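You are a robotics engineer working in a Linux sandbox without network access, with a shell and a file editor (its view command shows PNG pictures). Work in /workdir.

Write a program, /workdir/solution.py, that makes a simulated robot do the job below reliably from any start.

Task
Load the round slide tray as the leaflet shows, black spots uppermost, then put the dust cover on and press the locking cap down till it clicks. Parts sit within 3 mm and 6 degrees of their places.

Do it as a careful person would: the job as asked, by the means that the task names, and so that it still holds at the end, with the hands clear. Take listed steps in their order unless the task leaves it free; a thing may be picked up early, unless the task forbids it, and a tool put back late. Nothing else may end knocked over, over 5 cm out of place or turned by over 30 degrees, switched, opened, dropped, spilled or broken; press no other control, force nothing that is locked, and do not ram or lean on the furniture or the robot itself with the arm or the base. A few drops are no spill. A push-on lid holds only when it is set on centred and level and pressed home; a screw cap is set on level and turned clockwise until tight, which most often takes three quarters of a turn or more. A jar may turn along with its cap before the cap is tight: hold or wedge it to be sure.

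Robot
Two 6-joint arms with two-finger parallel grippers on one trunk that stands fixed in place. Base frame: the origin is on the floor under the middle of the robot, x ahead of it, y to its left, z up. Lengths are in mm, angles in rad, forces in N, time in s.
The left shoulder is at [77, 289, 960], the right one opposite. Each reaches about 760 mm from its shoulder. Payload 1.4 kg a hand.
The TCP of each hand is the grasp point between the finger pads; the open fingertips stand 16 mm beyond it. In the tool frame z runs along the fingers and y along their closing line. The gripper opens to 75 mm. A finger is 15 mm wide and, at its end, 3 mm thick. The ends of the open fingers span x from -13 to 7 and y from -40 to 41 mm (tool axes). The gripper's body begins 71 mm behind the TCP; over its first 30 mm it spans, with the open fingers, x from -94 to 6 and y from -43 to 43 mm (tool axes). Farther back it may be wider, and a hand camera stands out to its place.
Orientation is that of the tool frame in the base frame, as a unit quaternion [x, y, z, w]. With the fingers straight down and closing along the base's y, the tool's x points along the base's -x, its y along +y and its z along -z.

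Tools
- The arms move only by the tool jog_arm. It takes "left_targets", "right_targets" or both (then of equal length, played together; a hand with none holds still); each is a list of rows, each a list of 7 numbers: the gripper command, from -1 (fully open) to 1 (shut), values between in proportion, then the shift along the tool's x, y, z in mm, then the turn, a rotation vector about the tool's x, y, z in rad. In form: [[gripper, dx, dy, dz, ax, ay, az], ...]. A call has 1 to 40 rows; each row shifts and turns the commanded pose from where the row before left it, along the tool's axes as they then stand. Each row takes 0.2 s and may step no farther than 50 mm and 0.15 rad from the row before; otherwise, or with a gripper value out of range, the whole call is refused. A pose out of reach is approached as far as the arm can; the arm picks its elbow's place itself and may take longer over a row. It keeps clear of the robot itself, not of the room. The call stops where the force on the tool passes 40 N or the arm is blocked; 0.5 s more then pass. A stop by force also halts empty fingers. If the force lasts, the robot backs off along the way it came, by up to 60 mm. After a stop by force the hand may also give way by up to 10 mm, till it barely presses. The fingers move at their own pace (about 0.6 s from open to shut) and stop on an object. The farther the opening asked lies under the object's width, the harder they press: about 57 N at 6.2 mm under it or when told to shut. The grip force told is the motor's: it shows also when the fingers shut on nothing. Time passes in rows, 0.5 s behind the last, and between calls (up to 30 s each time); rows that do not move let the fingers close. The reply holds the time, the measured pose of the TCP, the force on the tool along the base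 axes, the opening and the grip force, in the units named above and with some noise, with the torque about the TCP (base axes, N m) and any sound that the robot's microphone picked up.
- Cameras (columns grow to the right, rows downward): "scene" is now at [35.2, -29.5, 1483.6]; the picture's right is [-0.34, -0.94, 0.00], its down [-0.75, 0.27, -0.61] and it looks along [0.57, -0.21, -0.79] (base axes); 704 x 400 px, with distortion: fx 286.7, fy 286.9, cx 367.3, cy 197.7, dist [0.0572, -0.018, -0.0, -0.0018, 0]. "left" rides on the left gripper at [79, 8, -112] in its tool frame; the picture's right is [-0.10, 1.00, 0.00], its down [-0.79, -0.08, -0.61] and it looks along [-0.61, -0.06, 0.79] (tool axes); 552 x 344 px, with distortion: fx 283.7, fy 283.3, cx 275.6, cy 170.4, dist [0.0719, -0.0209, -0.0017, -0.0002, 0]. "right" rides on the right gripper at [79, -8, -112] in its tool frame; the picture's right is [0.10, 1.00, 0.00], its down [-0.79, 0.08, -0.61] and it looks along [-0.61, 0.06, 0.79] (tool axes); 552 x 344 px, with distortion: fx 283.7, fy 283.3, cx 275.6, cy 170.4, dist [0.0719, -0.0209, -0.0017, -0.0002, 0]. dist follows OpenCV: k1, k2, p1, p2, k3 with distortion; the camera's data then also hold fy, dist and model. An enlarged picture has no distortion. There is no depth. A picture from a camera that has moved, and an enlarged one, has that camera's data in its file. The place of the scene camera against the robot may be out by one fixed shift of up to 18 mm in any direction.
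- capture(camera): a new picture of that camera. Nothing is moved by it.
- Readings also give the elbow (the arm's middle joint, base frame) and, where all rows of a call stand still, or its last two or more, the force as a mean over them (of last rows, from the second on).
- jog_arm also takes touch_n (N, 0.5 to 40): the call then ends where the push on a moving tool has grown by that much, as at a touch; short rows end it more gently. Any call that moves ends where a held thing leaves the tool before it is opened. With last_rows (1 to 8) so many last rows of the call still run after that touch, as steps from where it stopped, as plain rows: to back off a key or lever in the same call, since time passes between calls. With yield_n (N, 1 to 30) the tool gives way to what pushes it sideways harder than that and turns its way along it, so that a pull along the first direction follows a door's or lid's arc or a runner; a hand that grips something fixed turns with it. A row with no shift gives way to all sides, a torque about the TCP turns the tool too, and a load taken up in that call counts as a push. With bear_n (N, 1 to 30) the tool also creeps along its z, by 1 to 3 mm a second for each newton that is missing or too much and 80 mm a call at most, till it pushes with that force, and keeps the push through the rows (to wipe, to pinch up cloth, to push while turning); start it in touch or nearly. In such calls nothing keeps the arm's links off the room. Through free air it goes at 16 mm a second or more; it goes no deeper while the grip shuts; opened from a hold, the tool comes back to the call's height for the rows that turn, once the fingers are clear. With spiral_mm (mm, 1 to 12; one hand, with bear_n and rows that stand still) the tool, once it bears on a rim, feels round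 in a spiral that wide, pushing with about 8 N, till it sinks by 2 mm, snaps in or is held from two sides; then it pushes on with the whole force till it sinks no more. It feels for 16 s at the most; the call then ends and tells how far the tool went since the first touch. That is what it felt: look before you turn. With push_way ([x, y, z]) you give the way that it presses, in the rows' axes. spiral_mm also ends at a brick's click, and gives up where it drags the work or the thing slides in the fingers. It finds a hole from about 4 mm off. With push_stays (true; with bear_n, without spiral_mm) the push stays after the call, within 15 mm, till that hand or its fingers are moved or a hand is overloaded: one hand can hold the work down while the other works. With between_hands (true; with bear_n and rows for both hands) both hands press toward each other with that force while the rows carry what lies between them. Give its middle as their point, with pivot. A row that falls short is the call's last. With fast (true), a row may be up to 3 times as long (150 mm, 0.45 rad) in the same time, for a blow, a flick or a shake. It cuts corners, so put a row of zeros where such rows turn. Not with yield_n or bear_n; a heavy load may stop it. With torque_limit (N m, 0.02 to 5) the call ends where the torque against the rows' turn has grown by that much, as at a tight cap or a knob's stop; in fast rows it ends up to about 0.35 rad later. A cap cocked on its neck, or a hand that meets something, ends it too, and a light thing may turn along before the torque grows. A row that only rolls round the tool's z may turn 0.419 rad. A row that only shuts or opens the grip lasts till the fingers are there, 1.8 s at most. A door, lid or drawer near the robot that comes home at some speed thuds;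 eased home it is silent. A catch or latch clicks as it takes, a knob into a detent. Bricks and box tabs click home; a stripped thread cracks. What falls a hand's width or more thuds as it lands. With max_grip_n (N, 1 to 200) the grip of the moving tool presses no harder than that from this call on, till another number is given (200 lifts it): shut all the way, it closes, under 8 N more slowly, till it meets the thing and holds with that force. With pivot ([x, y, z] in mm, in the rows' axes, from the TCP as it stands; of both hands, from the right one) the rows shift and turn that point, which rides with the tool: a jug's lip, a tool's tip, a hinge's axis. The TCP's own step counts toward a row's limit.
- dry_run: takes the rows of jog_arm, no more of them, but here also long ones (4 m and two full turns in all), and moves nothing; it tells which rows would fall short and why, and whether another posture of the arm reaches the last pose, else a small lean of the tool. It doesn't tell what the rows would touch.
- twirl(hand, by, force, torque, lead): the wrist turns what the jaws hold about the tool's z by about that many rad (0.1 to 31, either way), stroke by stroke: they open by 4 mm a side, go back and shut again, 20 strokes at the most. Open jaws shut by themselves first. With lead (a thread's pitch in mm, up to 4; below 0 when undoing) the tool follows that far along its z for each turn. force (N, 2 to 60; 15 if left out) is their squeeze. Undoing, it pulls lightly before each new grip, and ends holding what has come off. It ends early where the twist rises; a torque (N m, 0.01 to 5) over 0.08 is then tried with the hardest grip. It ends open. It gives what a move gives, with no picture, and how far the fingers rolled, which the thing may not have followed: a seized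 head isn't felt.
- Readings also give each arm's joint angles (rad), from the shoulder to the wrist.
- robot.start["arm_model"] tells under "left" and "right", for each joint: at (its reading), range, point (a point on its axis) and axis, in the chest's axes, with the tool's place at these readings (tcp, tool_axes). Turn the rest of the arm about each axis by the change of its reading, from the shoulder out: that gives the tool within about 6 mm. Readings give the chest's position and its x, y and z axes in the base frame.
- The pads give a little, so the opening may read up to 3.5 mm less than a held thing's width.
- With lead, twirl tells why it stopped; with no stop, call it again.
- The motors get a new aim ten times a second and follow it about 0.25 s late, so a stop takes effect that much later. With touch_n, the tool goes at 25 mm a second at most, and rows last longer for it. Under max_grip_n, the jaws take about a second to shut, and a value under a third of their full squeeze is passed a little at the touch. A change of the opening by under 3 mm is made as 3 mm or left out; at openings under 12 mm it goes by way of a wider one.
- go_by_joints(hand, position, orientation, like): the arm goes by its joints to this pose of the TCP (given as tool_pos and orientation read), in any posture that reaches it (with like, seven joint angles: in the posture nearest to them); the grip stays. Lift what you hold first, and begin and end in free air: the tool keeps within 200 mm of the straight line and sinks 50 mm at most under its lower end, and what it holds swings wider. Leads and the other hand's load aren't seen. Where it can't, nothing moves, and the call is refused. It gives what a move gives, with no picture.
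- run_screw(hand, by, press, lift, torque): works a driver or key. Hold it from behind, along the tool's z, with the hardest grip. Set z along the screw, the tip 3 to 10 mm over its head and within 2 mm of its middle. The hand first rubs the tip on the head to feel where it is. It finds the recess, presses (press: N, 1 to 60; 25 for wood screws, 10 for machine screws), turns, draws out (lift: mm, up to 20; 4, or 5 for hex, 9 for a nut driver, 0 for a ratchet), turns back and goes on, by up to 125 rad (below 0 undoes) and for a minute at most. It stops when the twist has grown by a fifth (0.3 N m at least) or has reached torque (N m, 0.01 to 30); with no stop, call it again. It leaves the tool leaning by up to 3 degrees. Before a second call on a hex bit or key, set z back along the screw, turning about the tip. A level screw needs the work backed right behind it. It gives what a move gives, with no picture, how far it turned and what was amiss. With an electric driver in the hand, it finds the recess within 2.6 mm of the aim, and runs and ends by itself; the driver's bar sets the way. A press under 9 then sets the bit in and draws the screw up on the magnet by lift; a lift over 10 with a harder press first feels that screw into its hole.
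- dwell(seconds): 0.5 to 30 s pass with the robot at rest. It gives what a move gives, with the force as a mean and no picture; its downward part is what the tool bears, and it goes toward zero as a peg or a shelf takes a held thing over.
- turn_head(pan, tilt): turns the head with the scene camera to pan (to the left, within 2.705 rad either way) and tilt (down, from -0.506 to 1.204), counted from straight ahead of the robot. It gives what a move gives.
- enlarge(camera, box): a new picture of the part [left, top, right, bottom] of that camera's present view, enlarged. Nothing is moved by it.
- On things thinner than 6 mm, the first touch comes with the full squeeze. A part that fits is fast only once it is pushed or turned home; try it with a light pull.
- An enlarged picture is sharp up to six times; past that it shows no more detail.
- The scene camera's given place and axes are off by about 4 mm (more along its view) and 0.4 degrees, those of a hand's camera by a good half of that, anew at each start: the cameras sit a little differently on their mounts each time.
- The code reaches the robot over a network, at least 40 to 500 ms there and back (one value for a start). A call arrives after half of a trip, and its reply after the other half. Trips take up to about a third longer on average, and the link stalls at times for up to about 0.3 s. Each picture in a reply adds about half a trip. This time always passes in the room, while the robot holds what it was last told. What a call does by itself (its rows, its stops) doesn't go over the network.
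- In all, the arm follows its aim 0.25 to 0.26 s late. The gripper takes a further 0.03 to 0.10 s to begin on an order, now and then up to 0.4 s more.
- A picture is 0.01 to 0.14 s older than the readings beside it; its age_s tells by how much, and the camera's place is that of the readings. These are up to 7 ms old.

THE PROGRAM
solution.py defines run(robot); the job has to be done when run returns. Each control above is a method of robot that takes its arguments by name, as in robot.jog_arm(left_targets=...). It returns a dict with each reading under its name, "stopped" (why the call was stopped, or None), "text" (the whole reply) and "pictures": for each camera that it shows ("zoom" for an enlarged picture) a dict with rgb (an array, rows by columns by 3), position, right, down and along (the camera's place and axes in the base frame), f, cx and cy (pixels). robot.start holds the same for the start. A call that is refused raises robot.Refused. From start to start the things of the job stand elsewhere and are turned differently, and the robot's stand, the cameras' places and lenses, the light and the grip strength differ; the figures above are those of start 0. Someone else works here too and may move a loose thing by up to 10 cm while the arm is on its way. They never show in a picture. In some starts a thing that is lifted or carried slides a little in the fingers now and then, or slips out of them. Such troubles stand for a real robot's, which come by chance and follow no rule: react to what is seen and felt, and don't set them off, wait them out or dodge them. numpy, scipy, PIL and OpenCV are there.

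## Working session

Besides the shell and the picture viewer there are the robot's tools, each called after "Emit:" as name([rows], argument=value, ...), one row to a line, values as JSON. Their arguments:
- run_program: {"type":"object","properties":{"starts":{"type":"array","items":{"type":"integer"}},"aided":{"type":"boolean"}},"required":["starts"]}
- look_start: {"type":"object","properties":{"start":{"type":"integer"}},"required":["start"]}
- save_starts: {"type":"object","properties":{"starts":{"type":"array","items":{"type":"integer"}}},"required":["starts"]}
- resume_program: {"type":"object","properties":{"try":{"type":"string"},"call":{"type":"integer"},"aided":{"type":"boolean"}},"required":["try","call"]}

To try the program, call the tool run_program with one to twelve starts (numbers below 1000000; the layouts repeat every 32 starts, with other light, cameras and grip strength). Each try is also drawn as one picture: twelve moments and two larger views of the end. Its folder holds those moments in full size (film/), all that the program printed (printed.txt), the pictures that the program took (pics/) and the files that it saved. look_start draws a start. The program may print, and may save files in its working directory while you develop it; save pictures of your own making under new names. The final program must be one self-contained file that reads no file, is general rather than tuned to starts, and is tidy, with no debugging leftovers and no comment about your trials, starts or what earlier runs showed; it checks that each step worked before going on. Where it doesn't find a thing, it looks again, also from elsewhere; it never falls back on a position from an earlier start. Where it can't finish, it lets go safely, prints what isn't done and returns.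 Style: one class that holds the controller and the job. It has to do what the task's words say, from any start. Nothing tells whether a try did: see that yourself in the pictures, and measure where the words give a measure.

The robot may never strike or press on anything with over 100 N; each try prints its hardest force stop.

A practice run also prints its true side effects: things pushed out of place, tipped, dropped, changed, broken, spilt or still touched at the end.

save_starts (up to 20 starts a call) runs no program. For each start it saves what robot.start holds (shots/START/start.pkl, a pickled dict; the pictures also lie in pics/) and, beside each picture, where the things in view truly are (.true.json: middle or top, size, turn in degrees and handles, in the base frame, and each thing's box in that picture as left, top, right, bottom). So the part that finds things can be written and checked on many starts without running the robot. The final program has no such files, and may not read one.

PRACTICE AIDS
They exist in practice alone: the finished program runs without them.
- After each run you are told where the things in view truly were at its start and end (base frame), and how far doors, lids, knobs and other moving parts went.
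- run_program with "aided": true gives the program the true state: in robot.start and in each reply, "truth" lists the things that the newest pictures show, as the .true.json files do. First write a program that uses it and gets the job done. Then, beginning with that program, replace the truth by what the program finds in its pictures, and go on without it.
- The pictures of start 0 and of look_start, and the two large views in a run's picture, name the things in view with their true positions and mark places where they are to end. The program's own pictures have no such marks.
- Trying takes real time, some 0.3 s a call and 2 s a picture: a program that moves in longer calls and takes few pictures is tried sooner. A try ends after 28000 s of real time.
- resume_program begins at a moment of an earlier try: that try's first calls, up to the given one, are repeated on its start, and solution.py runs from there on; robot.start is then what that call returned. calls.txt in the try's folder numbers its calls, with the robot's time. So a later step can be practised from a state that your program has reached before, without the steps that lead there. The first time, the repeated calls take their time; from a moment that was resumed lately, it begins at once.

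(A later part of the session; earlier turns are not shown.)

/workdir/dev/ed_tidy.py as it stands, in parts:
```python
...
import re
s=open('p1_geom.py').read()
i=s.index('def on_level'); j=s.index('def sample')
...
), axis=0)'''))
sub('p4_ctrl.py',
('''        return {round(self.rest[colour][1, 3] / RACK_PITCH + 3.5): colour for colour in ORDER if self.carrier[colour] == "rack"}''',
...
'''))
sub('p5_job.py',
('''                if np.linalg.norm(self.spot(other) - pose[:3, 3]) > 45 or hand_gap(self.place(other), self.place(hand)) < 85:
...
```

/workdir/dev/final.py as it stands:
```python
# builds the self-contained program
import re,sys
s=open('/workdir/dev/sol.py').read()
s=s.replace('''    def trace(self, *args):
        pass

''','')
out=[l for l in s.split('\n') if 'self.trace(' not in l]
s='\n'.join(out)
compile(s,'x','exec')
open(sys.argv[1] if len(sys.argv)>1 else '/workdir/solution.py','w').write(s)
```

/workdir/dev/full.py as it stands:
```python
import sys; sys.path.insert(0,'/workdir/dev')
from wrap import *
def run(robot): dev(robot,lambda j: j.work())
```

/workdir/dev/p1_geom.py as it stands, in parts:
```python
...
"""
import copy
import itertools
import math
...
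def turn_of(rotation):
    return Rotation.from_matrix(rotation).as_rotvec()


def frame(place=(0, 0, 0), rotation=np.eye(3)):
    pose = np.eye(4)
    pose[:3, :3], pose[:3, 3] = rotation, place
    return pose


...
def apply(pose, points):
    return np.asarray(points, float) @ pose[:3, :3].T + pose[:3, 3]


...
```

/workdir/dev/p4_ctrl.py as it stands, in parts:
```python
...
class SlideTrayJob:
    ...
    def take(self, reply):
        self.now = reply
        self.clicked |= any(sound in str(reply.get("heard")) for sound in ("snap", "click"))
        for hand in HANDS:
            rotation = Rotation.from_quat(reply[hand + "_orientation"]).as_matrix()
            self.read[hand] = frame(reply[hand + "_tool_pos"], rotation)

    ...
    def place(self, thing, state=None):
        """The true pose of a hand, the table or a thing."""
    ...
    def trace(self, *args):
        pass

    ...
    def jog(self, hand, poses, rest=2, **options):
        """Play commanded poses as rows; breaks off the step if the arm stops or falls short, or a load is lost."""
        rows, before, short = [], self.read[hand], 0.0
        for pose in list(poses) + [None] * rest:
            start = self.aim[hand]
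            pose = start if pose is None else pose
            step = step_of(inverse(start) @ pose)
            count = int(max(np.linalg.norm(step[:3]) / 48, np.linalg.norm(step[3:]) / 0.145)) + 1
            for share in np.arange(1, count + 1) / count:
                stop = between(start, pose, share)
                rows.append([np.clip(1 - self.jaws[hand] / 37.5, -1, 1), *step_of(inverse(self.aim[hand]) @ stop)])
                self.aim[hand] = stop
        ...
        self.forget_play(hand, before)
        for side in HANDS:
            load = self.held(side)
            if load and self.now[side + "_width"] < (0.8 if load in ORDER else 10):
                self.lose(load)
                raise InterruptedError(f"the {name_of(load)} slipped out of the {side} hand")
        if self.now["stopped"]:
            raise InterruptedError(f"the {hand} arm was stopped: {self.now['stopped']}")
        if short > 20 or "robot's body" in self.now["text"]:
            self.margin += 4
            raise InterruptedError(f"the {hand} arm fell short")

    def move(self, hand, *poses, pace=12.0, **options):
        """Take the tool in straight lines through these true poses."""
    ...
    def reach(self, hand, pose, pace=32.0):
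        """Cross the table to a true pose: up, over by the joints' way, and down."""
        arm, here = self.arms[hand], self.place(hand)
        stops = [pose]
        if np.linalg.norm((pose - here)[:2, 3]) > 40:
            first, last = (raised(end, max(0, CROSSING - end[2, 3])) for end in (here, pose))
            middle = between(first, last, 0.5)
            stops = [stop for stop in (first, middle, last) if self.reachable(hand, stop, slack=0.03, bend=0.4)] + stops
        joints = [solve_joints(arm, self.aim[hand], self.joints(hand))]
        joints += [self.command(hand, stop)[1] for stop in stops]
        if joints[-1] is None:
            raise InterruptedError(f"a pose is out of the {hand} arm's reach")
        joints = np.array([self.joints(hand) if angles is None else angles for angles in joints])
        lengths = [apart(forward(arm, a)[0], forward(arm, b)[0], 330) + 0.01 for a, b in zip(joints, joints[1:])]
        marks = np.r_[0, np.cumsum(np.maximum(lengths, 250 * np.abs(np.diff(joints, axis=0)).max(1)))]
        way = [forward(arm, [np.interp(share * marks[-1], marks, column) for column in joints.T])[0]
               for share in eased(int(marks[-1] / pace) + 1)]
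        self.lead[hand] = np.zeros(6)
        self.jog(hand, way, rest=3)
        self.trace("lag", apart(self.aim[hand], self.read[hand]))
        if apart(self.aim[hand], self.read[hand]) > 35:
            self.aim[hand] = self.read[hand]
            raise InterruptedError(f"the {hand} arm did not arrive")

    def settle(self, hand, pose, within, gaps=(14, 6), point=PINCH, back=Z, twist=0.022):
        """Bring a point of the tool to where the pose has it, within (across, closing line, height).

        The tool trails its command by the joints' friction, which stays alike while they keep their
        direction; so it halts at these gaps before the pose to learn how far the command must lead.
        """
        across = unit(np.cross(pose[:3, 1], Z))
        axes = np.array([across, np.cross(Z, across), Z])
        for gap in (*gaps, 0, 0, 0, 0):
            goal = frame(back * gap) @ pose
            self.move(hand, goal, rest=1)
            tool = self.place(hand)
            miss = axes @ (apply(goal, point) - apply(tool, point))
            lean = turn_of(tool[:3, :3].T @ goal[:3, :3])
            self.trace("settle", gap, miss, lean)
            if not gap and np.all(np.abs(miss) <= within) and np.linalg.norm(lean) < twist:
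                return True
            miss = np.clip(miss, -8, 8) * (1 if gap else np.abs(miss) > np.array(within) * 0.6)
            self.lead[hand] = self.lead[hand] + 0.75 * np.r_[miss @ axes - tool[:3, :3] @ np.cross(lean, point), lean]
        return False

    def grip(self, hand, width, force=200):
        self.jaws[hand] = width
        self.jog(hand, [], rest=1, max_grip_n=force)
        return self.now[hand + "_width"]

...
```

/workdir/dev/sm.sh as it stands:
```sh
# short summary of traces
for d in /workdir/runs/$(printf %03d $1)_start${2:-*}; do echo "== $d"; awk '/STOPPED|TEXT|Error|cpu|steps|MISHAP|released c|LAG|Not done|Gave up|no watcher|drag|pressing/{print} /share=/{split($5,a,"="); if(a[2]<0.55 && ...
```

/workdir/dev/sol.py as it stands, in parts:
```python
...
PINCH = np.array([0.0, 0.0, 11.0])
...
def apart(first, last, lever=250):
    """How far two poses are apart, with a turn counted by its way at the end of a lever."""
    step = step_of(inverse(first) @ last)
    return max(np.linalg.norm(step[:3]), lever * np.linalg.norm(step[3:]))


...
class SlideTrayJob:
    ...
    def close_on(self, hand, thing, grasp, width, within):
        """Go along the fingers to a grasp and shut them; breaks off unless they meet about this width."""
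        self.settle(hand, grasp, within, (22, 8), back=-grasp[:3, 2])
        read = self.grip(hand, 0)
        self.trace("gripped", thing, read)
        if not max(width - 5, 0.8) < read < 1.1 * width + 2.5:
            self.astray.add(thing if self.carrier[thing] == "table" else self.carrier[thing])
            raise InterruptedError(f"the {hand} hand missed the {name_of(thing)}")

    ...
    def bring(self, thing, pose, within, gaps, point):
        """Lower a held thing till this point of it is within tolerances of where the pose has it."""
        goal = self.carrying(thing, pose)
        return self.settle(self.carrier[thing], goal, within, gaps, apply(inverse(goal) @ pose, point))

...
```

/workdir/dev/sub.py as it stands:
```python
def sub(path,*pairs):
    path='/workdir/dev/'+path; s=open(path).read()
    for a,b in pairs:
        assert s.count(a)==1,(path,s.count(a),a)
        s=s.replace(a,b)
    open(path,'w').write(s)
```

```bash
cd /workdir/dev; grep -n "= self.settle\|if self.settle\|not self.settle\|= self.bring\|if self.bring\|not self.bring" p*.py; cat > ed8.py <<'EOF'
from sub import sub
sub('p4_ctrl.py',
('''        if short > 20 or "robot's body" in self.now["text"]:
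''','''        if poses and (short > 20 or "robot's body" in self.now["text"]):
'''),
('''for pose in list(poses) + [None] * rest:''','''for pose in poses + [None] * rest:'''),
('''        self.trace("lag", apart(self.aim[hand], self.read[hand]))
        if apart(self.aim[hand], self.read[hand]) > 35:
            self.aim[hand] = self.read[hand]
            raise InterruptedError(f"the {hand} arm did not arrive")
''','''        self.trace("lag", apart(self.aim[hand], self.read[hand]))
        if 7 < apart(self.aim[hand], self.read[hand]) < 60:
            self.realign(hand)
        if apart(self.aim[hand], self.read[hand]) > 35:
            self.aim[hand] = self.read[hand]
            raise InterruptedError(f"the {hand} arm did not arrive")

    def realign(self, hand):
        """Command the aim outright: rows are relative, and a stop or a shortfall moves the pose they start from."""
        aim = self.aim[hand]
        with contextlib.suppress(self.robot.Refused):
            self.take(self.robot.go_by_joints(
                hand=hand, position=aim[:3, 3].tolist(), like=list(self.now[hand + "_joint angles"]),
                orientation=Rotation.from_matrix(aim[:3, :3]).as_quat().tolist()))
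        self.trace("realigned", hand, apart(self.aim[hand], self.read[hand]))
'''),
('''        for gap in (*gaps, 0, 0, 0, 0):
            goal = frame(back * gap) @ pose
            self.move(hand, goal, rest=1)
            tool = self.place(hand)
            miss = axes @ (apply(goal, point) - apply(tool, point))
            lean = turn_of(tool[:3, :3].T @ goal[:3, :3])
            self.trace("settle", gap, miss, lean)
            if not gap and np.all(np.abs(miss) <= within) and np.linalg.norm(lean) < twist:
                return True
            miss = np.clip(miss, -8, 8) * (1 if gap else np.abs(miss) > np.array(within) * 0.6)
            self.lead[hand] = self.lead[hand] + 0.75 * np.r_[miss @ axes - tool[:3, :3] @ np.cross(lean, point), lean]
        return False
''','''        for gap in (*gaps, 0):
            goal = frame(back * gap) @ pose
            for _ in range(4):
                self.move(hand, goal, rest=1)
                tool = self.place(hand)
                miss = axes @ (apply(goal, point) - apply(tool, point))
                lean = turn_of(tool[:3, :3].T @ goal[:3, :3])
                self.trace("settle", gap, miss, lean)
                if not gap and np.all(np.abs(miss) <= within) and np.linalg.norm(lean) < twist:
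                    return
                mend = np.clip(miss, -8, 8) * (1 if gap else np.abs(miss) > np.array(within) * 0.6)
                self.lead[hand] = self.lead[hand] + 0.75 * np.r_[mend @ axes - tool[:3, :3] @ np.cross(lean, point), lean]
                if gap and np.linalg.norm(miss[:2]) < 7:
                    break
'''))
sub('p1_geom.py',('import copy\n','import contextlib\nimport copy\n'))
sub('p5_job.py',
('''        read = self.grip(hand, 0)
        self.trace("gripped", thing, read)
        if not max(width - 5, 0.8) < read < 1.1 * width + 2.5:
''','''        arrived = np.linalg.norm(apply(self.place(hand), PINCH) - apply(grasp, PINCH)) < max(within) + 3.5
        read = self.grip(hand, 0) if arrived else 0.0
        self.trace("gripped", thing, read)
        if not max(width - 5, 0.8) < read < 1.1 * width + 2.5:
'''),
('''        return self.settle(self.carrier[thing], goal''','''        self.settle(self.carrier[thing], goal'''))
EOF
python3 ed8.py; sh build.sh; python3 final.py; python3 unused.py; awk 'length>120 {print FNR": "$0}' ../solution.py; grep -n "self.jog(" sol.py
```

```text
unused ['__init__', 'run']
long []
>120 1
1188:                 self.lead[hand] = self.lead[hand] + 0.75 * np.r_[mend @ axes - tool[:3, :3] @ np.cross(lean, point), lean]
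1144:        self.jog(hand, way, **options)
1164:        self.jog(hand, way, rest=3)
1206:        self.jog(hand, [], rest=1, max_grip_n=force)
```

```bash
cd /workdir/dev; python3 - <<'EOF'
from sub import sub
sub('p4_ctrl.py',('''                self.lead[hand] = self.lead[hand] + 0.75 * np.r_[mend @ axes - tool[:3, :3] @ np.cross(lean, point), lean]
''','''                shift = mend @ axes - tool[:3, :3] @ np.cross(lean, point)
                self.lead[hand] = self.lead[hand] + 0.75 * np.r_[shift, lean]
'''))
EOF
sh build.sh; python3 final.py /tmp/s.py; cp full.py ../solution.py; sed -i 's/|no watcher|/|no watcher|realigned|/' sm.sh
```

```text
(no output)
```

Emit:
run_program(starts=[18,16,48,50])

```text
start 18: the program ran to its end; ended at 770 s after 401 calls; force stops 0; side effects: none; picture: runs/050_start18/film.png
truly, at the start (base frame, mm): round slide tray middle [497.0, -11.0, 784.0], turned 109.0 degrees; blue slide middle [437.0, 214.0, 771.0], turned -79.0 degrees; yellow slide middle [416.0, 320.0, 771.0], turned -79.0 degrees; red slide middle [450.0, 144.0, 771.0], turned -79.0 degrees; white slide middle [402.0, 391.0, 771.0], turned -79.0 degrees; green slide middle [423.0, 285.0, 771.0], turned -79.0 degrees; orange slide middle [443.0, 179.0, 771.0], turned -79.0 degrees; purple slide middle [409.0, 356.0, 771.0], turned -79.0 degrees; pink slide middle [430.0, 250.0, 771.0], turned -79.0 degrees; dust cover middle [512.0, -288.0, 757.0], turned 86.0 degrees; locking cap middle [377.0, -238.0, 750.0], turned -162.0 degrees; slide sorter middle [426.0, 267.0, 751.0], turned -79.0 degrees
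truly, at the end (base frame, mm): round slide tray middle [494.0, -14.0, 784.0], turned 114.0 degrees; blue slide middle [546.0, 8.0, 771.0], turned 114.0 degrees; yellow slide middle [551.0, -21.0, 771.0], turned 84.0 degrees; red slide middle [541.0, -48.0, 771.0], turned 53.0 degrees; white slide middle [517.0, -67.0, 771.0], turned 23.0 degrees; green slide middle [488.0, -70.0, 771.0], turned -7.0 degrees; orange slide middle [461.0, -59.0, 771.0], turned -37.0 degrees; purple slide middle [442.0, -37.0, 771.0], turned -66.0 degrees; pink slide middle [438.0, -8.0, 771.0], turned -96.0 degrees; dust cover middle [495.0, -13.0, 799.0], turned 118.0 degrees; locking cap middle [494.0, -14.0, 827.0], turned -139.0 degrees; slide sorter middle [426.0, 267.0, 751.0], turned -79.0 degrees

start 16: the program ran to its end; ended at 657 s after 418 calls; force stops 0; side effects: none; picture: runs/050_start16/film.png
truly, at the start (base frame, mm): round slide tray middle [522.0, -200.0, 784.0], turned -9.0 degrees; blue slide middle [508.0, 93.0, 771.0], turned -91.0 degrees; yellow slide middle [510.0, 201.0, 771.0], turned -91.0 degrees; red slide middle [507.0, 21.0, 771.0], turned -91.0 degrees; white slide middle [512.0, 273.0, 771.0], turned -91.0 degrees; green slide middle [510.0, 165.0, 771.0], turned -91.0 degrees; orange slide middle [507.0, 57.0, 771.0], turned -91.0 degrees; purple slide middle [511.0, 237.0, 771.0], turned -91.0 degrees; pink slide middle [509.0, 129.0, 771.0], turned -91.0 degrees; dust cover middle [507.0, -469.0, 757.0], turned 138.0 degrees; locking cap middle [452.0, -36.0, 750.0], turned -36.0 degrees; black divider middle [445.0, 630.0, 756.0], turned -90.0 degrees; slide sorter middle [509.0, 147.0, 751.0], turned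 -91.0 degrees; front cover middle [535.0, 630.0, 756.0], turned -90.0 degrees
truly, at the end (base frame, mm): round slide tray middle [517.0, -199.0, 784.0], turned 62.0 degrees; blue slide middle [568.0, -226.0, 771.0], turned 62.0 degrees; yellow slide middle [547.0, -247.0, 771.0], turned 32.0 degrees; red slide middle [519.0, -256.0, 771.0], turned 2.0 degrees; white slide middle [491.0, -249.0, 771.0], turned -28.0 degrees; green slide middle [468.0, -229.0, 771.0], turned -58.0 degrees; orange slide middle [460.0, -201.0, 771.0], turned -88.0 degrees; purple slide middle [466.0, -172.0, 771.0], turned -118.0 degrees; pink slide middle [486.0, -151.0, 771.0], turned -148.0 degrees; dust cover middle [518.0, -199.0, 799.0], turned 171.0 degrees; locking cap middle [517.0, -199.0, 827.0], turned -57.0 degrees; black divider middle [445.0, 630.0, 756.0], turned -90.0 degrees

start 48: the program ran to its end; ended at 809 s after 415 calls; force stops 0; side effects: none; picture: runs/050_start48/film.png
truly, at the start (base frame, mm): round slide tray middle [522.0, -200.0, 784.0], turned -9.0 degrees; blue slide middle [508.0, 93.0, 771.0], turned -91.0 degrees; yellow slide middle [510.0, 201.0, 771.0], turned -91.0 degrees; red slide middle [507.0, 21.0, 771.0], turned -91.0 degrees; white slide middle [512.0, 273.0, 771.0], turned -91.0 degrees; green slide middle [510.0, 165.0, 771.0], turned -91.0 degrees; orange slide middle [507.0, 57.0, 771.0], turned -91.0 degrees; purple slide middle [511.0, 237.0, 771.0], turned -91.0 degrees; pink slide middle [509.0, 129.0, 771.0], turned -91.0 degrees; dust cover middle [507.0, -469.0, 757.0], turned 138.0 degrees; locking cap middle [452.0, -36.0, 750.0], turned -36.0 degrees; black divider middle [445.0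, 630.0, 756.0], turned -90.0 degrees; slide sorter middle [509.0, 147.0, 751.0], turned -91.0 degrees; front cover middle [535.0, 630.0, 756.0], turned -90.0 degrees
truly, at the end (base frame, mm): round slide tray middle [519.0, -198.0, 784.0], turned 62.0 degrees; blue slide middle [569.0, -224.0, 771.0], turned 62.0 degrees; yellow slide middle [549.0, -246.0, 771.0], turned 32.0 degrees; red slide middle [520.0, -254.0, 771.0], turned 2.0 degrees; white slide middle [492.0, -247.0, 771.0], turned -28.0 degrees; green slide middle [470.0, -228.0, 771.0], turned -58.0 degrees; orange slide middle [462.0, -200.0, 771.0], turned -88.0 degrees; purple slide middle [468.0, -170.0, 771.0], turned -118.0 degrees; pink slide middle [489.0, -149.0, 771.0], turned -148.0 degrees; dust cover middle [520.0, -197.0, 799.0], turned 171.0 degrees; locking cap middle [519.0, -198.0, 827.0], turned -56.0 degrees; black divider middle [445.0, 630.0, 756.0], turned -90.0 degrees

start 50: the program ran to its end; ended at 771 s after 401 calls; force stops 0; side effects: none; picture: runs/050_start50/film.png
truly, at the start (base frame, mm): round slide tray middle [497.0, -11.0, 784.0], turned 109.0 degrees; blue slide middle [437.0, 214.0, 771.0], turned -79.0 degrees; yellow slide middle [416.0, 320.0, 771.0], turned -79.0 degrees; red slide middle [450.0, 144.0, 771.0], turned -79.0 degrees; white slide middle [402.0, 391.0, 771.0], turned -79.0 degrees; green slide middle [423.0, 285.0, 771.0], turned -79.0 degrees; orange slide middle [443.0, 179.0, 771.0], turned -79.0 degrees; purple slide middle [409.0, 356.0, 771.0], turned -79.0 degrees; pink slide middle [430.0, 250.0, 771.0], turned -79.0 degrees; dust cover middle [512.0, -288.0, 757.0], turned 86.0 degrees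; locking cap middle [377.0, -238.0, 750.0], turned -162.0 degrees; slide sorter middle [426.0, 267.0, 751.0], turned -79.0 degrees
truly, at the end (base frame, mm): round slide tray middle [493.0, -16.0, 784.0], turned 113.0 degrees; blue slide middle [546.0, 6.0, 771.0], turned 113.0 degrees; yellow slide middle [549.0, -23.0, 771.0], turned 83.0 degrees; red slide middle [539.0, -50.0, 771.0], turned 53.0 degrees; white slide middle [515.0, -68.0, 771.0], turned 23.0 degrees; green slide middle [486.0, -72.0, 771.0], turned -7.0 degrees; orange slide middle [459.0, -62.0, 771.0], turned -37.0 degrees; purple slide middle [441.0, -38.0, 771.0], turned -67.0 degrees; pink slide middle [437.0, -9.0, 771.0], turned -97.0 degrees; dust cover middle [493.0, -17.0, 799.0], turned 117.0 degrees; locking cap middle [493.0, -16.0, 827.0], turned -138.0 degrees; slide sorter middle [426.0, 268.0, 751.0], turned -79.0 degrees
```

```bash
cd /workdir; sh dev/sm.sh 50 "" 130; for s in 18 16 48 50; do grep "settle 22" runs/050_start$s/trace.txt | sed 's/.*settle 22 \(\[[^]]*\]\).*/\1/' | tr '\n' ' '; echo; done
```

```text
== /workdir/runs/050_start16
[118] t=189.8 entered 13 [0. 0.] [ 2.5 -0.9 12.2]
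[218] t=343.7 entered 13 [0. 0.] [ 1.2 -1.  11.1]
[361] t=567.3 realigned right 1.39
[386] t=601.4 released cover [ 0.6  0.4 -0.3 -0.2 -0.1  0. ]
[416] t=646.6 released cap [-0.  -0.1 -0.6  0.2 -0.   0. ]
cpu 33.335111917 clock 657.4 calls 418 pics 106
== /workdir/runs/050_start18
   TEXT 99 right hand out of reach, approached as far as the arm can: row 1 (row 1: the arm can't take that pose from this posture
[99] STOPPED None
[102] t=202.4 realigned right 4.36
[359] t=687.7 entered 13 [0. 0.] [0.2 0.7 7.7]
[367] t=696.7 released cover [ 0.6  0.4 -0.1 -0.   0.1  0. ]
[399] t=757.6 released cap [ 0.1  0.1 -0.7 -0.   0.1  0. ]
cpu 29.335952481 clock 769.5 calls 401 pics 104
== /workdir/runs/050_start48
[115] t=229.3 entered 13 [0. 0.] [ 1.6 -1.  11.4]
[241] t=469.1 entered 13 [0. 0.] [ 9.2  3.5 13.4]
#92 right cover n=28 share=0.52 [ 0.1  0.3 -5.1] [ 0.3 -0.2 -0. ]
[383] t=739.9 released cover [ 0.7  0.1 -0.  -0.1  0.   0. ]
[413] t=796.1 released cap [-0.1 -0.1 -0.6  0.3 -0.1 -0. ]
cpu 34.530623126 clock 808.7 calls 415 pics 106
== /workdir/runs/050_start50
   TEXT 102 right hand out of reach, approached as far as the arm can: row 1 (row 1: the arm can't take that pose from this postur
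[102] STOPPED None
[105] t=206.2 realigned right 3.44
   TEXT 205 right hand out of reach, approached as far as the arm can: row 1 (row 1: the arm can't take that pose from this postur
[205] STOPPED None
[208] t=401.1 realigned right 4.12
[369] t=701.0 released cover [-0.1 -0.6  0.1 -0.1  0.1  0. ]
[399] t=757.9 released cap [-0.1 -0.  -0.7 -0.1  0.1  0. ]
cpu 30.833731760000003 clock 770.5 calls 401 pics 104
[ 0.4  0.5 -2.5] [ 1.4 -1.9 -1.2] [ 0.4 -2.  -4.3] [0.  0.  0.7] [ 0.4  0.8 -0.4] [1.2 1.1 0.3] [ 1.6 -0.2 -1.3] [ 0.6 -0.2 -0.2] [-0.8 -0.9  0.6] [-0.2  0.6  0.6] [ 0.6 -3.2 -3.1] [ 1.2 -1.6  0.9] [ 0.3 -3.3 -2. ] [ 2.4 -2.1  0.3] 
[-0.9  1.  -4.1] [ 0.8  0.3 -3.7] [ 0.1  1.7 -3.6] [ 2.3  0.5 -0.6] [-0.4 -2.5 -5.5] [ 1.9 -0.7 -3.5] [-0.3  0.3 -4.3] [ 1.7 -0.2  0.4] [ 1.8  0.7 -0.7] [ 1.2 -1.6 -5.9] [ 1.9 -1.1 -3.9] [ 2.4  1.6 -0.5] [ 3.   0.6 -1.6] [ 1.1 -1.8 -1.3] [ 0.5  1.8 -1.9] 
[ 1.4  0.9 -1.7] [ 3.2  1.5 -2.5] [ 1.9  1.3 -2.5] [ 1.2 -1.5  0.2] [ 2.2  0.2 -1.6] [ 4.  -0.  -4.4] [ 3.2 -0.7 -2.3] [ 1.9 -0.6 -1.6] [ 1.5 -1.   0.2] [ 4.2 -0.  -1.3] [ 3.1  0.  -4.6] [2.8 0.5 0.7] [ 1.8  1.3 -0.4] [ 3.9 -1.1 -0.9] [ 2.6 -2.  -2.5] 
[ 0.7  0.5 -1.6] [-0.7  1.7 -1.7] [ 1.1 -2.3 -4. ] [1.4 0.2 0.4] [ 0.3 -0.4 -1.7] [-0.   2.  -1.2] [-0.8  0.4 -1.9] [1.9 0.8 0.7] [ 0.9  0.2 -1.5] [-0.3  1.4  0. ] [-0.4 -0.9 -2.8] [ 1.8 -1.2  0.7] [ 0.2 -3.4 -0.7] [ 2.1 -1.1 -0.4] 
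```

Emit:
run_program(starts=[49,51,52,53,54,55,80,82])

```text
start 49: the program ran to its end; ended at 632 s after 387 calls; force stops 0; side effects: none; picture: runs/051_start49/film.png
truly, at the start (base frame, mm): round slide tray middle [509.0, -75.0, 784.0], turned -175.0 degrees; blue slide middle [457.0, 223.0, 771.0], turned -98.0 degrees; yellow slide middle [472.0, 330.0, 771.0], turned -98.0 degrees; red slide middle [447.0, 152.0, 771.0], turned -98.0 degrees; white slide middle [482.0, 402.0, 771.0], turned -98.0 degrees; green slide middle [467.0, 295.0, 771.0], turned -98.0 degrees; orange slide middle [452.0, 188.0, 771.0], turned -98.0 degrees; purple slide middle [477.0, 366.0, 771.0], turned -98.0 degrees; pink slide middle [462.0, 259.0, 771.0], turned -98.0 degrees; dust cover middle [460.0, -364.0, 757.0], turned -131.0 degrees; locking cap middle [334.0, -23.0, 750.0], turned 84.0 degrees; slide sorter middle [464.0, 277.0, 751.0], turned -98.0 degrees
truly, at the end (base frame, mm): round slide tray middle [501.0, -79.0, 784.0], turned 100.0 degrees; blue slide middle [557.0, -70.0, 771.0], turned 100.0 degrees; yellow slide middle [555.0, -99.0, 771.0], turned 70.0 degrees; red slide middle [537.0, -122.0, 771.0], turned 40.0 degrees; white slide middle [510.0, -135.0, 771.0], turned 10.0 degrees; green slide middle [481.0, -132.0, 771.0], turned -20.0 degrees; orange slide middle [458.0, -115.0, 771.0], turned -50.0 degrees; purple slide middle [445.0, -88.0, 771.0], turned -80.0 degrees; pink slide middle [448.0, -59.0, 771.0], turned -110.0 degrees; dust cover middle [501.0, -79.0, 799.0], turned -96.0 degrees; locking cap middle [501.0, -79.0, 827.0], turned 66.0 degrees; black divider middle [395.0, 680.0, 756.0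], turned -90.0 degrees

start 51: the program ran to its end; ended at 574 s after 366 calls; force stops 0; side effects: none; picture: runs/051_start51/film.png
truly, at the start (base frame, mm): round slide tray middle [531.0, -141.0, 784.0], turned -95.0 degrees; blue slide middle [470.0, 116.0, 771.0], turned -78.0 degrees; yellow slide middle [448.0, 222.0, 771.0], turned -78.0 degrees; red slide middle [485.0, 46.0, 771.0], turned -78.0 degrees; white slide middle [433.0, 292.0, 771.0], turned -78.0 degrees; green slide middle [455.0, 187.0, 771.0], turned -78.0 degrees; orange slide middle [478.0, 81.0, 771.0], turned -78.0 degrees; purple slide middle [440.0, 257.0, 771.0], turned -78.0 degrees; pink slide middle [463.0, 151.0, 771.0], turned -78.0 degrees; dust cover middle [511.0, -383.0, 757.0], turned -136.0 degrees; locking cap middle [397.0, -149.0, 750.0], turned -46.0 degrees; slide sorter middle [459.0, 169.0, 751.0], turned -78.0 degrees; black divider middle [444.0, 580.0, 756.0], turned -90.0 degrees
truly, at the end (base frame, mm): round slide tray middle [533.0, -141.0, 784.0], turned 74.0 degrees; blue slide middle [588.0, -157.0, 771.0], turned 74.0 degrees; yellow slide middle [573.0, -182.0, 771.0], turned 43.0 degrees; red slide middle [547.0, -196.0, 771.0], turned 14.0 degrees; white slide middle [518.0, -196.0, 771.0], turned -16.0 degrees; green slide middle [492.0, -181.0, 771.0], turned -46.0 degrees; orange slide middle [477.0, -155.0, 771.0], turned -76.0 degrees; purple slide middle [478.0, -126.0, 771.0], turned -106.0 degrees; pink slide middle [494.0, -101.0, 771.0], turned -136.0 degrees; dust cover middle [532.0, -141.0, 799.0], turned -107.0 degrees; locking cap middle [533.0, -141.0, 827.0], turned -51.0 degrees; black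 divider middle [444.0, 580.0, 756.0], turned -90.0 degrees

start 52: the program ran to its end; ended at 617 s after 376 calls; force stops 0; side effects: none; picture: runs/051_start52/film.png
truly, at the start (base frame, mm): round slide tray middle [509.0, -148.0, 784.0], turned -84.0 degrees; blue slide middle [545.0, 99.0, 771.0], turned -90.0 degrees; yellow slide middle [545.0, 207.0, 771.0], turned -90.0 degrees; red slide middle [545.0, 27.0, 771.0], turned -90.0 degrees; white slide middle [545.0, 279.0, 771.0], turned -90.0 degrees; green slide middle [545.0, 171.0, 771.0], turned -90.0 degrees; orange slide middle [545.0, 63.0, 771.0], turned -90.0 degrees; purple slide middle [545.0, 243.0, 771.0], turned -90.0 degrees; pink slide middle [545.0, 135.0, 771.0], turned -90.0 degrees; dust cover middle [444.0, -449.0, 757.0], turned -59.0 degrees; locking cap middle [320.0, -142.0, 750.0], turned -12.0 degrees; black divider middle [394.0, 580.0, 756.0], turned -90.0 degrees; front cover middle [485.0, 580.0, 756.0], turned -90.0 degrees; yellow ticket pad middle [398.0, 750.0, 758.0], turned -90.0 degrees; ribbed board middle [485.0, 665.0, 747.0], turned -90.0 degrees; slide sorter middle [545.0, 153.0, 751.0], turned -90.0 degrees
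truly, at the end (base frame, mm): round slide tray middle [508.0, -145.0, 784.0], turned 65.0 degrees; blue slide middle [559.0, -169.0, 771.0], turned 65.0 degrees; yellow slide middle [540.0, -192.0, 771.0], turned 35.0 degrees; red slide middle [512.0, -202.0, 771.0], turned 5.0 degrees; white slide middle [484.0, -196.0, 771.0], turned -25.0 degrees; green slide middle [461.0, -177.0, 771.0], turned -55.0 degrees; orange slide middle [451.0, -150.0, 771.0], turned -85.0 degrees; purple slide middle [456.0, -121.0, 771.0], turned -115.0 degrees; pink slide middle [475.0, -98.0, 771.0], turned -145.0 degrees; dust cover middle [507.0, -144.0, 799.0], turned -18.0 degrees; locking cap middle [508.0, -145.0, 827.0], turned -25.0 degrees; black divider middle [394.0, 580.0, 756.0], turned -90.0 degrees; front cover middle [485.0, 580.0, 756.0], turned -90.0 degrees; yellow ticket pad middle [398.0, 750.0, 758.0], turned -90.0 degrees

start 53: the program ran to its end; ended at 652 s after 373 calls; force stops 0; side effects: none; picture: runs/051_start53/film.png
truly, at the start (base frame, mm): round slide tray middle [446.0, -54.0, 784.0], turned 144.0 degrees; blue slide middle [471.0, 186.0, 771.0], turned -86.0 degrees; yellow slide middle [464.0, 293.0, 771.0], turned -86.0 degrees; red slide middle [476.0, 114.0, 771.0], turned -86.0 degrees; white slide middle [459.0, 365.0, 771.0], turned -86.0 degrees; green slide middle [466.0, 258.0, 771.0], turned -86.0 degrees; orange slide middle [474.0, 150.0, 771.0], turned -86.0 degrees; purple slide middle [461.0, 329.0, 771.0], turned -86.0 degrees; pink slide middle [469.0, 222.0, 771.0], turned -86.0 degrees; dust cover middle [509.0, -408.0, 757.0], turned -175.0 degrees; locking cap middle [548.0, -252.0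, 750.0], turned -166.0 degrees; black divider middle [395.0, 680.0, 756.0], turned -90.0 degrees; front cover middle [485.0, 680.0, 756.0], turned -90.0 degrees; slide sorter middle [468.0, 240.0, 751.0], turned -86.0 degrees; ribbed board middle [485.0, 765.0, 747.0], turned -90.0 degrees; blue ticket pad middle [572.0, 680.0, 758.0], turned -90.0 degrees
truly, at the end (base frame, mm): round slide tray middle [442.0, -60.0, 784.0], turned 47.0 degrees; blue slide middle [484.0, -98.0, 771.0], turned 47.0 degrees; yellow slide middle [460.0, -115.0, 771.0], turned 17.0 degrees; red slide middle [431.0, -115.0, 771.0], turned -13.0 degrees; white slide middle [404.0, -101.0, 771.0], turned -43.0 degrees; green slide middle [388.0, -77.0, 771.0], turned -73.0 degrees; orange slide middle [386.0, -48.0, 771.0], turned -103.0 degrees; purple slide middle [401.0, -21.0, 771.0], turned -133.0 degrees; pink slide middle [426.0, -6.0, 771.0], turned -163.0 degrees; dust cover middle [443.0, -60.0, 799.0], turned -130.0 degrees; locking cap middle [442.0, -60.0, 827.0], turned -139.0 degrees; black divider middle [395.0, 680.0, 756.0], turned -90.0 degrees

start 54: the program ran to its end; ended at 735 s after 489 calls; force stops 0; side effects: none; picture: runs/051_start54/film.png
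truly, at the start (base frame, mm): round slide tray middle [484.0, -143.0, 784.0], turned -157.0 degrees; blue slide middle [562.0, 110.0, 771.0], turned -81.0 degrees; yellow slide middle [546.0, 217.0, 771.0], turned -81.0 degrees; red slide middle [573.0, 39.0, 771.0], turned -81.0 degrees; white slide middle [535.0, 288.0, 771.0], turned -81.0 degrees; green slide middle [551.0, 181.0, 771.0], turned -81.0 degrees; orange slide middle [567.0, 75.0, 771.0], turned -81.0 degrees; purple slide middle [540.0, 253.0, 771.0], turned -81.0 degrees; pink slide middle [556.0, 146.0, 771.0], turned -81.0 degrees; dust cover middle [491.0, -481.0, 757.0], turned -109.0 degrees; locking cap middle [550.0, -289.0, 750.0], turned 94.0 degrees; black divider middle [445.0, 580.0, 756.0], turned -90.0 degrees; front cover middle [535.0, 580.0, 756.0], turned -90.0 degrees; yellow ticket pad middle [448.0, 750.0, 758.0], turned -90.0 degrees; ribbed board middle [535.0, 665.0, 747.0], turned -90.0 degrees; blue ticket pad middle [622.0, 580.0, 758.0], turned -90.0 degrees
truly, at the end (base frame, mm): round slide tray middle [478.0, -147.0, 784.0], turned 92.0 degrees; blue slide middle [536.0, -145.0, 771.0], turned 92.0 degrees; yellow slide middle [529.0, -174.0, 771.0], turned 62.0 degrees; red slide middle [509.0, -196.0, 771.0], turned 32.0 degrees; white slide middle [480.0, -204.0, 771.0], turned 2.0 degrees; green slide middle [452.0, -197.0, 771.0], turned -28.0 degrees; orange slide middle [430.0, -177.0, 771.0], turned -58.0 degrees; purple slide middle [422.0, -148.0, 771.0], turned -88.0 degrees; pink slide middle [428.0, -120.0, 771.0], turned -118.0 degrees; dust cover middle [479.0, -147.0, 799.0], turned -65.0 degrees; locking cap middle [478.0, -147.0, 827.0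], turned 114.0 degrees; black divider middle [445.0, 580.0, 756.0], turned -90.0 degrees

start 55: the program ran to its end; ended at 595 s after 353 calls; force stops 0; side effects: none; picture: runs/051_start55/film.png
truly, at the start (base frame, mm): round slide tray middle [506.0, -15.0, 784.0], turned -124.0 degrees; blue slide middle [496.0, 265.0, 771.0], turned -78.0 degrees; yellow slide middle [473.0, 371.0, 771.0], turned -78.0 degrees; red slide middle [511.0, 195.0, 771.0], turned -78.0 degrees; white slide middle [458.0, 441.0, 771.0], turned -78.0 degrees; green slide middle [480.0, 336.0, 771.0], turned -78.0 degrees; orange slide middle [503.0, 230.0, 771.0], turned -78.0 degrees; purple slide middle [465.0, 406.0, 771.0], turned -78.0 degrees; pink slide middle [488.0, 301.0, 771.0], turned -78.0 degrees; dust cover middle [521.0, -283.0, 757.0], turned -76.0 degrees; locking cap middle [360.0, -178.0, 750.0], turned 97.0 degrees; black divider middle [445.0, 730.0, 756.0], turned -90.0 degrees; slide sorter middle [484.0, 318.0, 751.0], turned -78.0 degrees
truly, at the end (base frame, mm): round slide tray middle [506.0, -17.0, 784.0], turned 54.0 degrees; blue slide middle [551.0, -51.0, 771.0], turned 54.0 degrees; yellow slide middle [528.0, -69.0, 771.0], turned 24.0 degrees; red slide middle [499.0, -74.0, 771.0], turned -7.0 degrees; white slide middle [472.0, -63.0, 771.0], turned -36.0 degrees; green slide middle [454.0, -40.0, 771.0], turned -66.0 degrees; orange slide middle [449.0, -11.0, 771.0], turned -96.0 degrees; purple slide middle [460.0, 17.0, 771.0], turned -126.0 degrees; pink slide middle [483.0, 34.0, 771.0], turned -156.0 degrees; dust cover middle [506.0, -18.0, 799.0], turned -46.0 degrees; locking cap middle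 [506.0, -17.0, 827.0], turned 107.0 degrees

start 80: the program ran to its end; ended at 641 s after 414 calls; force stops 0; side effects: none; picture: runs/051_start80/film.png
truly, at the start (base frame, mm): round slide tray middle [522.0, -200.0, 784.0], turned -9.0 degrees; blue slide middle [508.0, 93.0, 771.0], turned -91.0 degrees; yellow slide middle [510.0, 201.0, 771.0], turned -91.0 degrees; red slide middle [507.0, 21.0, 771.0], turned -91.0 degrees; white slide middle [512.0, 273.0, 771.0], turned -91.0 degrees; green slide middle [510.0, 165.0, 771.0], turned -91.0 degrees; orange slide middle [507.0, 57.0, 771.0], turned -91.0 degrees; purple slide middle [511.0, 237.0, 771.0], turned -91.0 degrees; pink slide middle [509.0, 129.0, 771.0], turned -91.0 degrees; dust cover middle [507.0, -469.0, 757.0], turned 138.0 degrees; locking cap middle [452.0, -36.0, 750.0], turned -36.0 degrees; black divider middle [445.0, 630.0, 756.0], turned -90.0 degrees; slide sorter middle [509.0, 147.0, 751.0], turned -91.0 degrees; front cover middle [535.0, 630.0, 756.0], turned -90.0 degrees
truly, at the end (base frame, mm): round slide tray middle [520.0, -199.0, 784.0], turned 60.0 degrees; blue slide middle [569.0, -228.0, 771.0], turned 60.0 degrees; yellow slide middle [548.0, -248.0, 771.0], turned 29.0 degrees; red slide middle [519.0, -256.0, 771.0], turned 0.0 degrees; white slide middle [491.0, -249.0, 771.0], turned -30.0 degrees; green slide middle [470.0, -227.0, 771.0], turned -60.0 degrees; orange slide middle [463.0, -199.0, 771.0], turned -90.0 degrees; purple slide middle [470.0, -170.0, 771.0], turned -121.0 degrees; pink slide middle [492.0, -150.0, 771.0], turned -151.0 degrees; dust cover middle [521.0, -200.0, 799.0], turned 171.0 degrees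; locking cap middle [520.0, -199.0, 827.0], turned -57.0 degrees; black divider middle [445.0, 630.0, 756.0], turned -90.0 degrees

start 82: the program ran to its end; ended at 725 s after 403 calls; force stops 0; side effects: none; picture: runs/051_start82/film.png
truly, at the start (base frame, mm): round slide tray middle [497.0, -11.0, 784.0], turned 109.0 degrees; blue slide middle [437.0, 214.0, 771.0], turned -79.0 degrees; yellow slide middle [416.0, 320.0, 771.0], turned -79.0 degrees; red slide middle [450.0, 144.0, 771.0], turned -79.0 degrees; white slide middle [402.0, 391.0, 771.0], turned -79.0 degrees; green slide middle [423.0, 285.0, 771.0], turned -79.0 degrees; orange slide middle [443.0, 179.0, 771.0], turned -79.0 degrees; purple slide middle [409.0, 356.0, 771.0], turned -79.0 degrees; pink slide middle [430.0, 250.0, 771.0], turned -79.0 degrees; dust cover middle [512.0, -288.0, 757.0], turned 86.0 degrees; locking cap middle [377.0, -238.0, 750.0], turned -162.0 degrees; slide sorter middle [426.0, 267.0, 751.0], turned -79.0 degrees
truly, at the end (base frame, mm): round slide tray middle [495.0, -12.0, 784.0], turned 114.0 degrees; blue slide middle [547.0, 11.0, 771.0], turned 114.0 degrees; yellow slide middle [551.0, -18.0, 771.0], turned 83.0 degrees; red slide middle [541.0, -46.0, 771.0], turned 54.0 degrees; white slide middle [518.0, -64.0, 771.0], turned 24.0 degrees; green slide middle [489.0, -68.0, 771.0], turned -6.0 degrees; orange slide middle [462.0, -58.0, 771.0], turned -36.0 degrees; purple slide middle [443.0, -35.0, 771.0], turned -66.0 degrees; pink slide middle [439.0, -6.0, 771.0], turned -96.0 degrees; dust cover middle [496.0, -12.0, 799.0], turned 117.0 degrees; locking cap middle [495.0, -12.0, 827.0], turned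 -139.0 degrees; slide sorter middle [426.0, 267.0, 751.0], turned -79.0 degrees
```

```bash
cd /workdir; sh dev/sm.sh 51 "" 130 | grep -v "released c\|^cpu"
```

```text
== /workdir/runs/051_start49
== /workdir/runs/051_start51
#88 right cover n=28 share=0.52 [-0.7 -0.3 -0.2] [-0.5 -0.2  0. ]
== /workdir/runs/051_start52
[230] t=376.2 entered 13 [0. 0.] [1.8 0.1 8.3]
[306] t=501.9 entered 13 [0. 0.] [0.9 0.  9.4]
== /workdir/runs/051_start53
== /workdir/runs/051_start54
[88] t=143.0 MISHAP the rack is not where it was
[147] t=219.1 MISHAP the rack is not where it was
== /workdir/runs/051_start55
[304] t=513.1 realigned right 2.27
#86 right cover n=29 share=0.54 [-0.3 -0.4 -0.8] [-0.6  0.3  0. ]
== /workdir/runs/051_start80
== /workdir/runs/051_start82
   TEXT 200 right hand out of reach, approached as far as the arm can: row 1 (row 1: the arm can't take that pose from this postur
[200] STOPPED None
[203] t=367.8 realigned right 3.89
[280] t=505.2 entered 13 [0. 0.] [ 1.4  1.  11.3]
   TEXT 309 right hand out of reach, approached as far as the arm can: row 1 (row 1: the arm can't take that pose from this postur
[309] STOPPED None
[312] t=559.7 realigned right 4.35
```

```bash
cd /workdir; grep -n -B8 -A14 "MISHAP" runs/051_start54/trace.txt | cut -c1-130; grep -n "rack" runs/051_start54/trace.txt | cut -c1-100 | head -40
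```

```text
64-#26 left rack n=133 share=0.66 [-0.7 -1.2 -1.7] [ 0.5 -0.2 -0.4]
65-#26 left yellow n=34 share=1.00 [ 0.4 -0.4  0.3] [ 0.2 -0.4 -0.1]
66-    settle 22 [ 2.8  0.8 -2.8] [-0.2 -0.3  0.3]
67-    settle 8 [ 0.5 -0.5  1.2] [-0.1 -0.5  0.3]
68-    settle 0 [-0.8  1.2 -0.4] [-0.2  0.3 -0.3]
69-    settle 0 [-1.   0.5 -0.3] [-0.1  0.3 -0.2]
70-[87] t=143.0 gripped yellow 2.0
71-#27 left rack n=93 share=0.58 [ 1.1  0.7 -1.1] [ 0.2  0.1 -0.5]
72:[88] t=143.0 MISHAP the rack is not where it was
73-[88] t=143.0 MARK mishap
74-Mishap: the rack is not where it was.
75-[93] t=147.1 find rack
76-#32 scene rack n=180 share=0.82 [ 2.7 -0.3 -0.4] [ 0.2  0.  -0. ]
77-#32 scene rack n=108 share=0.50 [ -4.3 -35.8  -0.3] [-0.1 -0.  -0.1]
78-#32 scene rack n=181 share=0.82 [  3.1 -36.8  -0.4] [ 0.2  0.  -0. ]
79-    surprise 0 21
80-#33 scene rack n=180 share=0.82 [ 3.6 -0.5 -0.4] [0.1 0.  0. ]
81-#33 scene rack n=108 share=0.50 [ -5.2 -35.7  -0.2] [-0.1 -0.  -0.1]
82-#33 scene rack n=109 share=0.50 [ 19.1 -35.5  -0.2] [-0.1 -0.  -0.1]
83-#34 scene rack n=178 share=0.81 [  2.9 -36.8  -0.3] [ 0.1  0.  -0. ]
84-    surprise 0 21
85-#34 scene rack n=100 share=0.45 [-1.7 35.2  0. ] [-0.2 -0.   2.9]
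86-#34 scene rack n=104 share=0.47 [-1.1 37.4  0.1] [-0.   0.  -3.1]
--
180-[139] t=208.9 plan yellow left 30.0 0.0 None
181-#69 left rack n=141 share=0.70 [-0.8  4.  -1.5] [0.4 0.1 0.6]
182-#69 left yellow n=33 share=0.97 [-0.2  0.  -0.1] [0.  0.  0.4]
183-    settle 22 [ 2.5  1.1 -2.4] [-0.3 -0.3  0. ]
184-    settle 8 [0.9 1.5 0.2] [-0.3 -0.3  0.1]
185-    settle 0 [-0.   0.2  0.2] [-0.   0.   0.1]
186-[146] t=219.1 gripped yellow 2.0
187-#70 left rack n=94 share=0.59 [-1.7  0.1 -0.2] [0.2 0.1 0.1]
188:[147] t=219.1 MISHAP the rack is not where it was
189-[147] t=219.1 MARK mishap
190-Mishap: the rack is not where it was.
191-[152] t=223.3 find rack
192-#75 scene rack n=179 share=0.81 [ 4.5 -0.1 -0.6] [ 0.2  0.  -0.1]
193-#75 scene rack n=104 share=0.48 [ -5.9 -36.   -0.3] [-0.1 -0.  -0.2]
194-#75 scene rack n=178 share=0.81 [  4.8 -36.6  -0.6] [ 0.2  0.  -0.1]
195-    surprise 0 22
196-#76 scene rack n=182 share=0.83 [ 3.4 -0.  -0.6] [ 0.1  0.  -0.1]
197-#76 scene rack n=106 share=0.49 [ -4.9 -36.1  -0.3] [-0.  -0.  -0.2]
198-#76 scene rack n=106 share=0.49 [ 19.5 -35.9  -0.4] [-0.  -0.  -0.2]
199-#77 scene rack n=184 share=0.84 [  3.8 -35.5  -0.4] [ 0.1  0.  -0.2]
200-    surprise 0 20
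201-#77 scene rack n=100 share=0.45 [-2.5 35.9 -0. ] [-0.1 -0.   2.6]
202-#77 scene rack n=102 share=0.46 [  2.  -38.2  -0.2] [ 0.1  0.  -3.3]
13:[23] t=50.0 find rack
14:#11 scene rack n=215 share=0.97 [ 5.8  0.2 -1.2] [-0.   0.  -0.1]
21:#16 left rack n=168 share=0.92 [-1.   4.1 -1.7] [0.5 0.2 0.2]
27:#17 left rack n=120 share=0.75 [ 0.1 -0.7 -0.6] [0.5 0.1 0.2]
64:#26 left rack n=133 share=0.66 [-0.7 -1.2 -1.7] [ 0.5 -0.2 -0.4]
71:#27 left rack n=93 share=0.58 [ 1.1  0.7 -1.1] [ 0.2  0.1 -0.5]
72:[88] t=143.0 MISHAP the rack is not where it was
74:Mishap: the rack is not where it was.
75:[93] t=147.1 find rack
76:#32 scene rack n=180 share=0.82 [ 2.7 -0.3 -0.4] [ 0.2  0.  -0. ]
77:#32 scene rack n=108 share=0.50 [ -4.3 -35.8  -0.3] [-0.1 -0.  -0.1]
78:#32 scene rack n=181 share=0.82 [  3.1 -36.8  -0.4] [ 0.2  0.  -0. ]
80:#33 scene rack n=180 share=0.82 [ 3.6 -0.5 -0.4] [0.1 0.  0. ]
81:#33 scene rack n=108 share=0.50 [ -5.2 -35.7  -0.2] [-0.1 -0.  -0.1]
82:#33 scene rack n=109 share=0.50 [ 19.1 -35.5  -0.2] [-0.1 -0.  -0.1]
83:#34 scene rack n=178 share=0.81 [  2.9 -36.8  -0.3] [ 0.1  0.  -0. ]
85:#34 scene rack n=100 share=0.45 [-1.7 35.2  0. ] [-0.2 -0.   2.9]
86:#34 scene rack n=104 share=0.47 [-1.1 37.4  0.1] [-0.   0.  -3.1]
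87:#35 scene rack n=106 share=0.49 [ -5.2 -35.6  -0. ] [-0.1 -0.  -0.1]
88:#35 scene rack n=106 share=0.49 [ 19.1 -35.4  -0. ] [-0.1 -0.  -0.1]
89:#35 scene rack n=99 share=0.46 [ 14.6 -41.2  -0.2] [-0.1 -0.  -0.2]
90:#36 scene rack n=99 share=0.45 [-3.9 34.5 -0.3] [-0.1 -0.   2.9]
91:#36 scene rack n=98 share=0.44 [  1.2 -38.5  -0.4] [ 0.1  0.  -3.2]
92:#36 scene rack n=39 share=0.17 [  1.5 -37.1  -0. ] [0.  0.  0.2]
93:#38 scene rack n=180 share=0.81 [ 5.9  2.2 -0.1] [0.2 0.1 3. ]
94:#38 scene rack n=101 share=0.46 [ -4.7 -34.5   0.2] [-0.1 -0.  -3.1]
95:#38 scene rack n=180 share=0.81 [  4.  -36.2  -0.1] [ 0.2  0.  -0. ]
97:#39 scene rack n=183 share=0.83 [ 4.9  1.4 -0.2] [0.2 0.1 2.9]
98:#39 scene rack n=99 share=0.46 [-6.   1.1 -0.1] [-0.1 -0.  -3.2]
99:#39 scene rack n=103 share=0.47 [ 17.9 -37.1   0.2] [-0.1 -0.  -0. ]
100:#40 scene rack n=182 share=0.82 [ 6.9  2.1 -0.1] [0.2 0.1 3. ]
101:#40 scene rack n=101 share=0.47 [-2.2  1.2 -0.2] [-0.1 -0.  -3.1]
102:#40 scene rack n=101 share=0.47 [17.5 -2.  -0.2] [-0.1 -0.  -0.1]
103:#41 scene rack n=86 share=0.38 [-2.9 34.5  0.1] [-0.2 -0.   3. ]
104:#41 scene rack n=57 share=0.26 [  3.9 -68.6  -0.6] [-0.  -0.   5.9]
105:#41 scene rack n=180 share=0.81 [ -7.6 -73.7  -0.1] [ 0.2  0.  -6. ]
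108:#42 scene rack n=100 share=0.45 [-4.3 70.7  0.4] [-0.   0.   2.9]
109:#42 scene rack n=178 share=0.81 [-10.5 -37.8  -0. ] [ 0.2  0.  -6. ]
111:#42 scene rack n=61 share=0.27 [  2.  -35.1   0.5] [0.1 0.  1.2]
112:#44 scene rack n=177 share=0.80 [ 6.1  0.9 -0.1] [0.1 0.  0. ]
```

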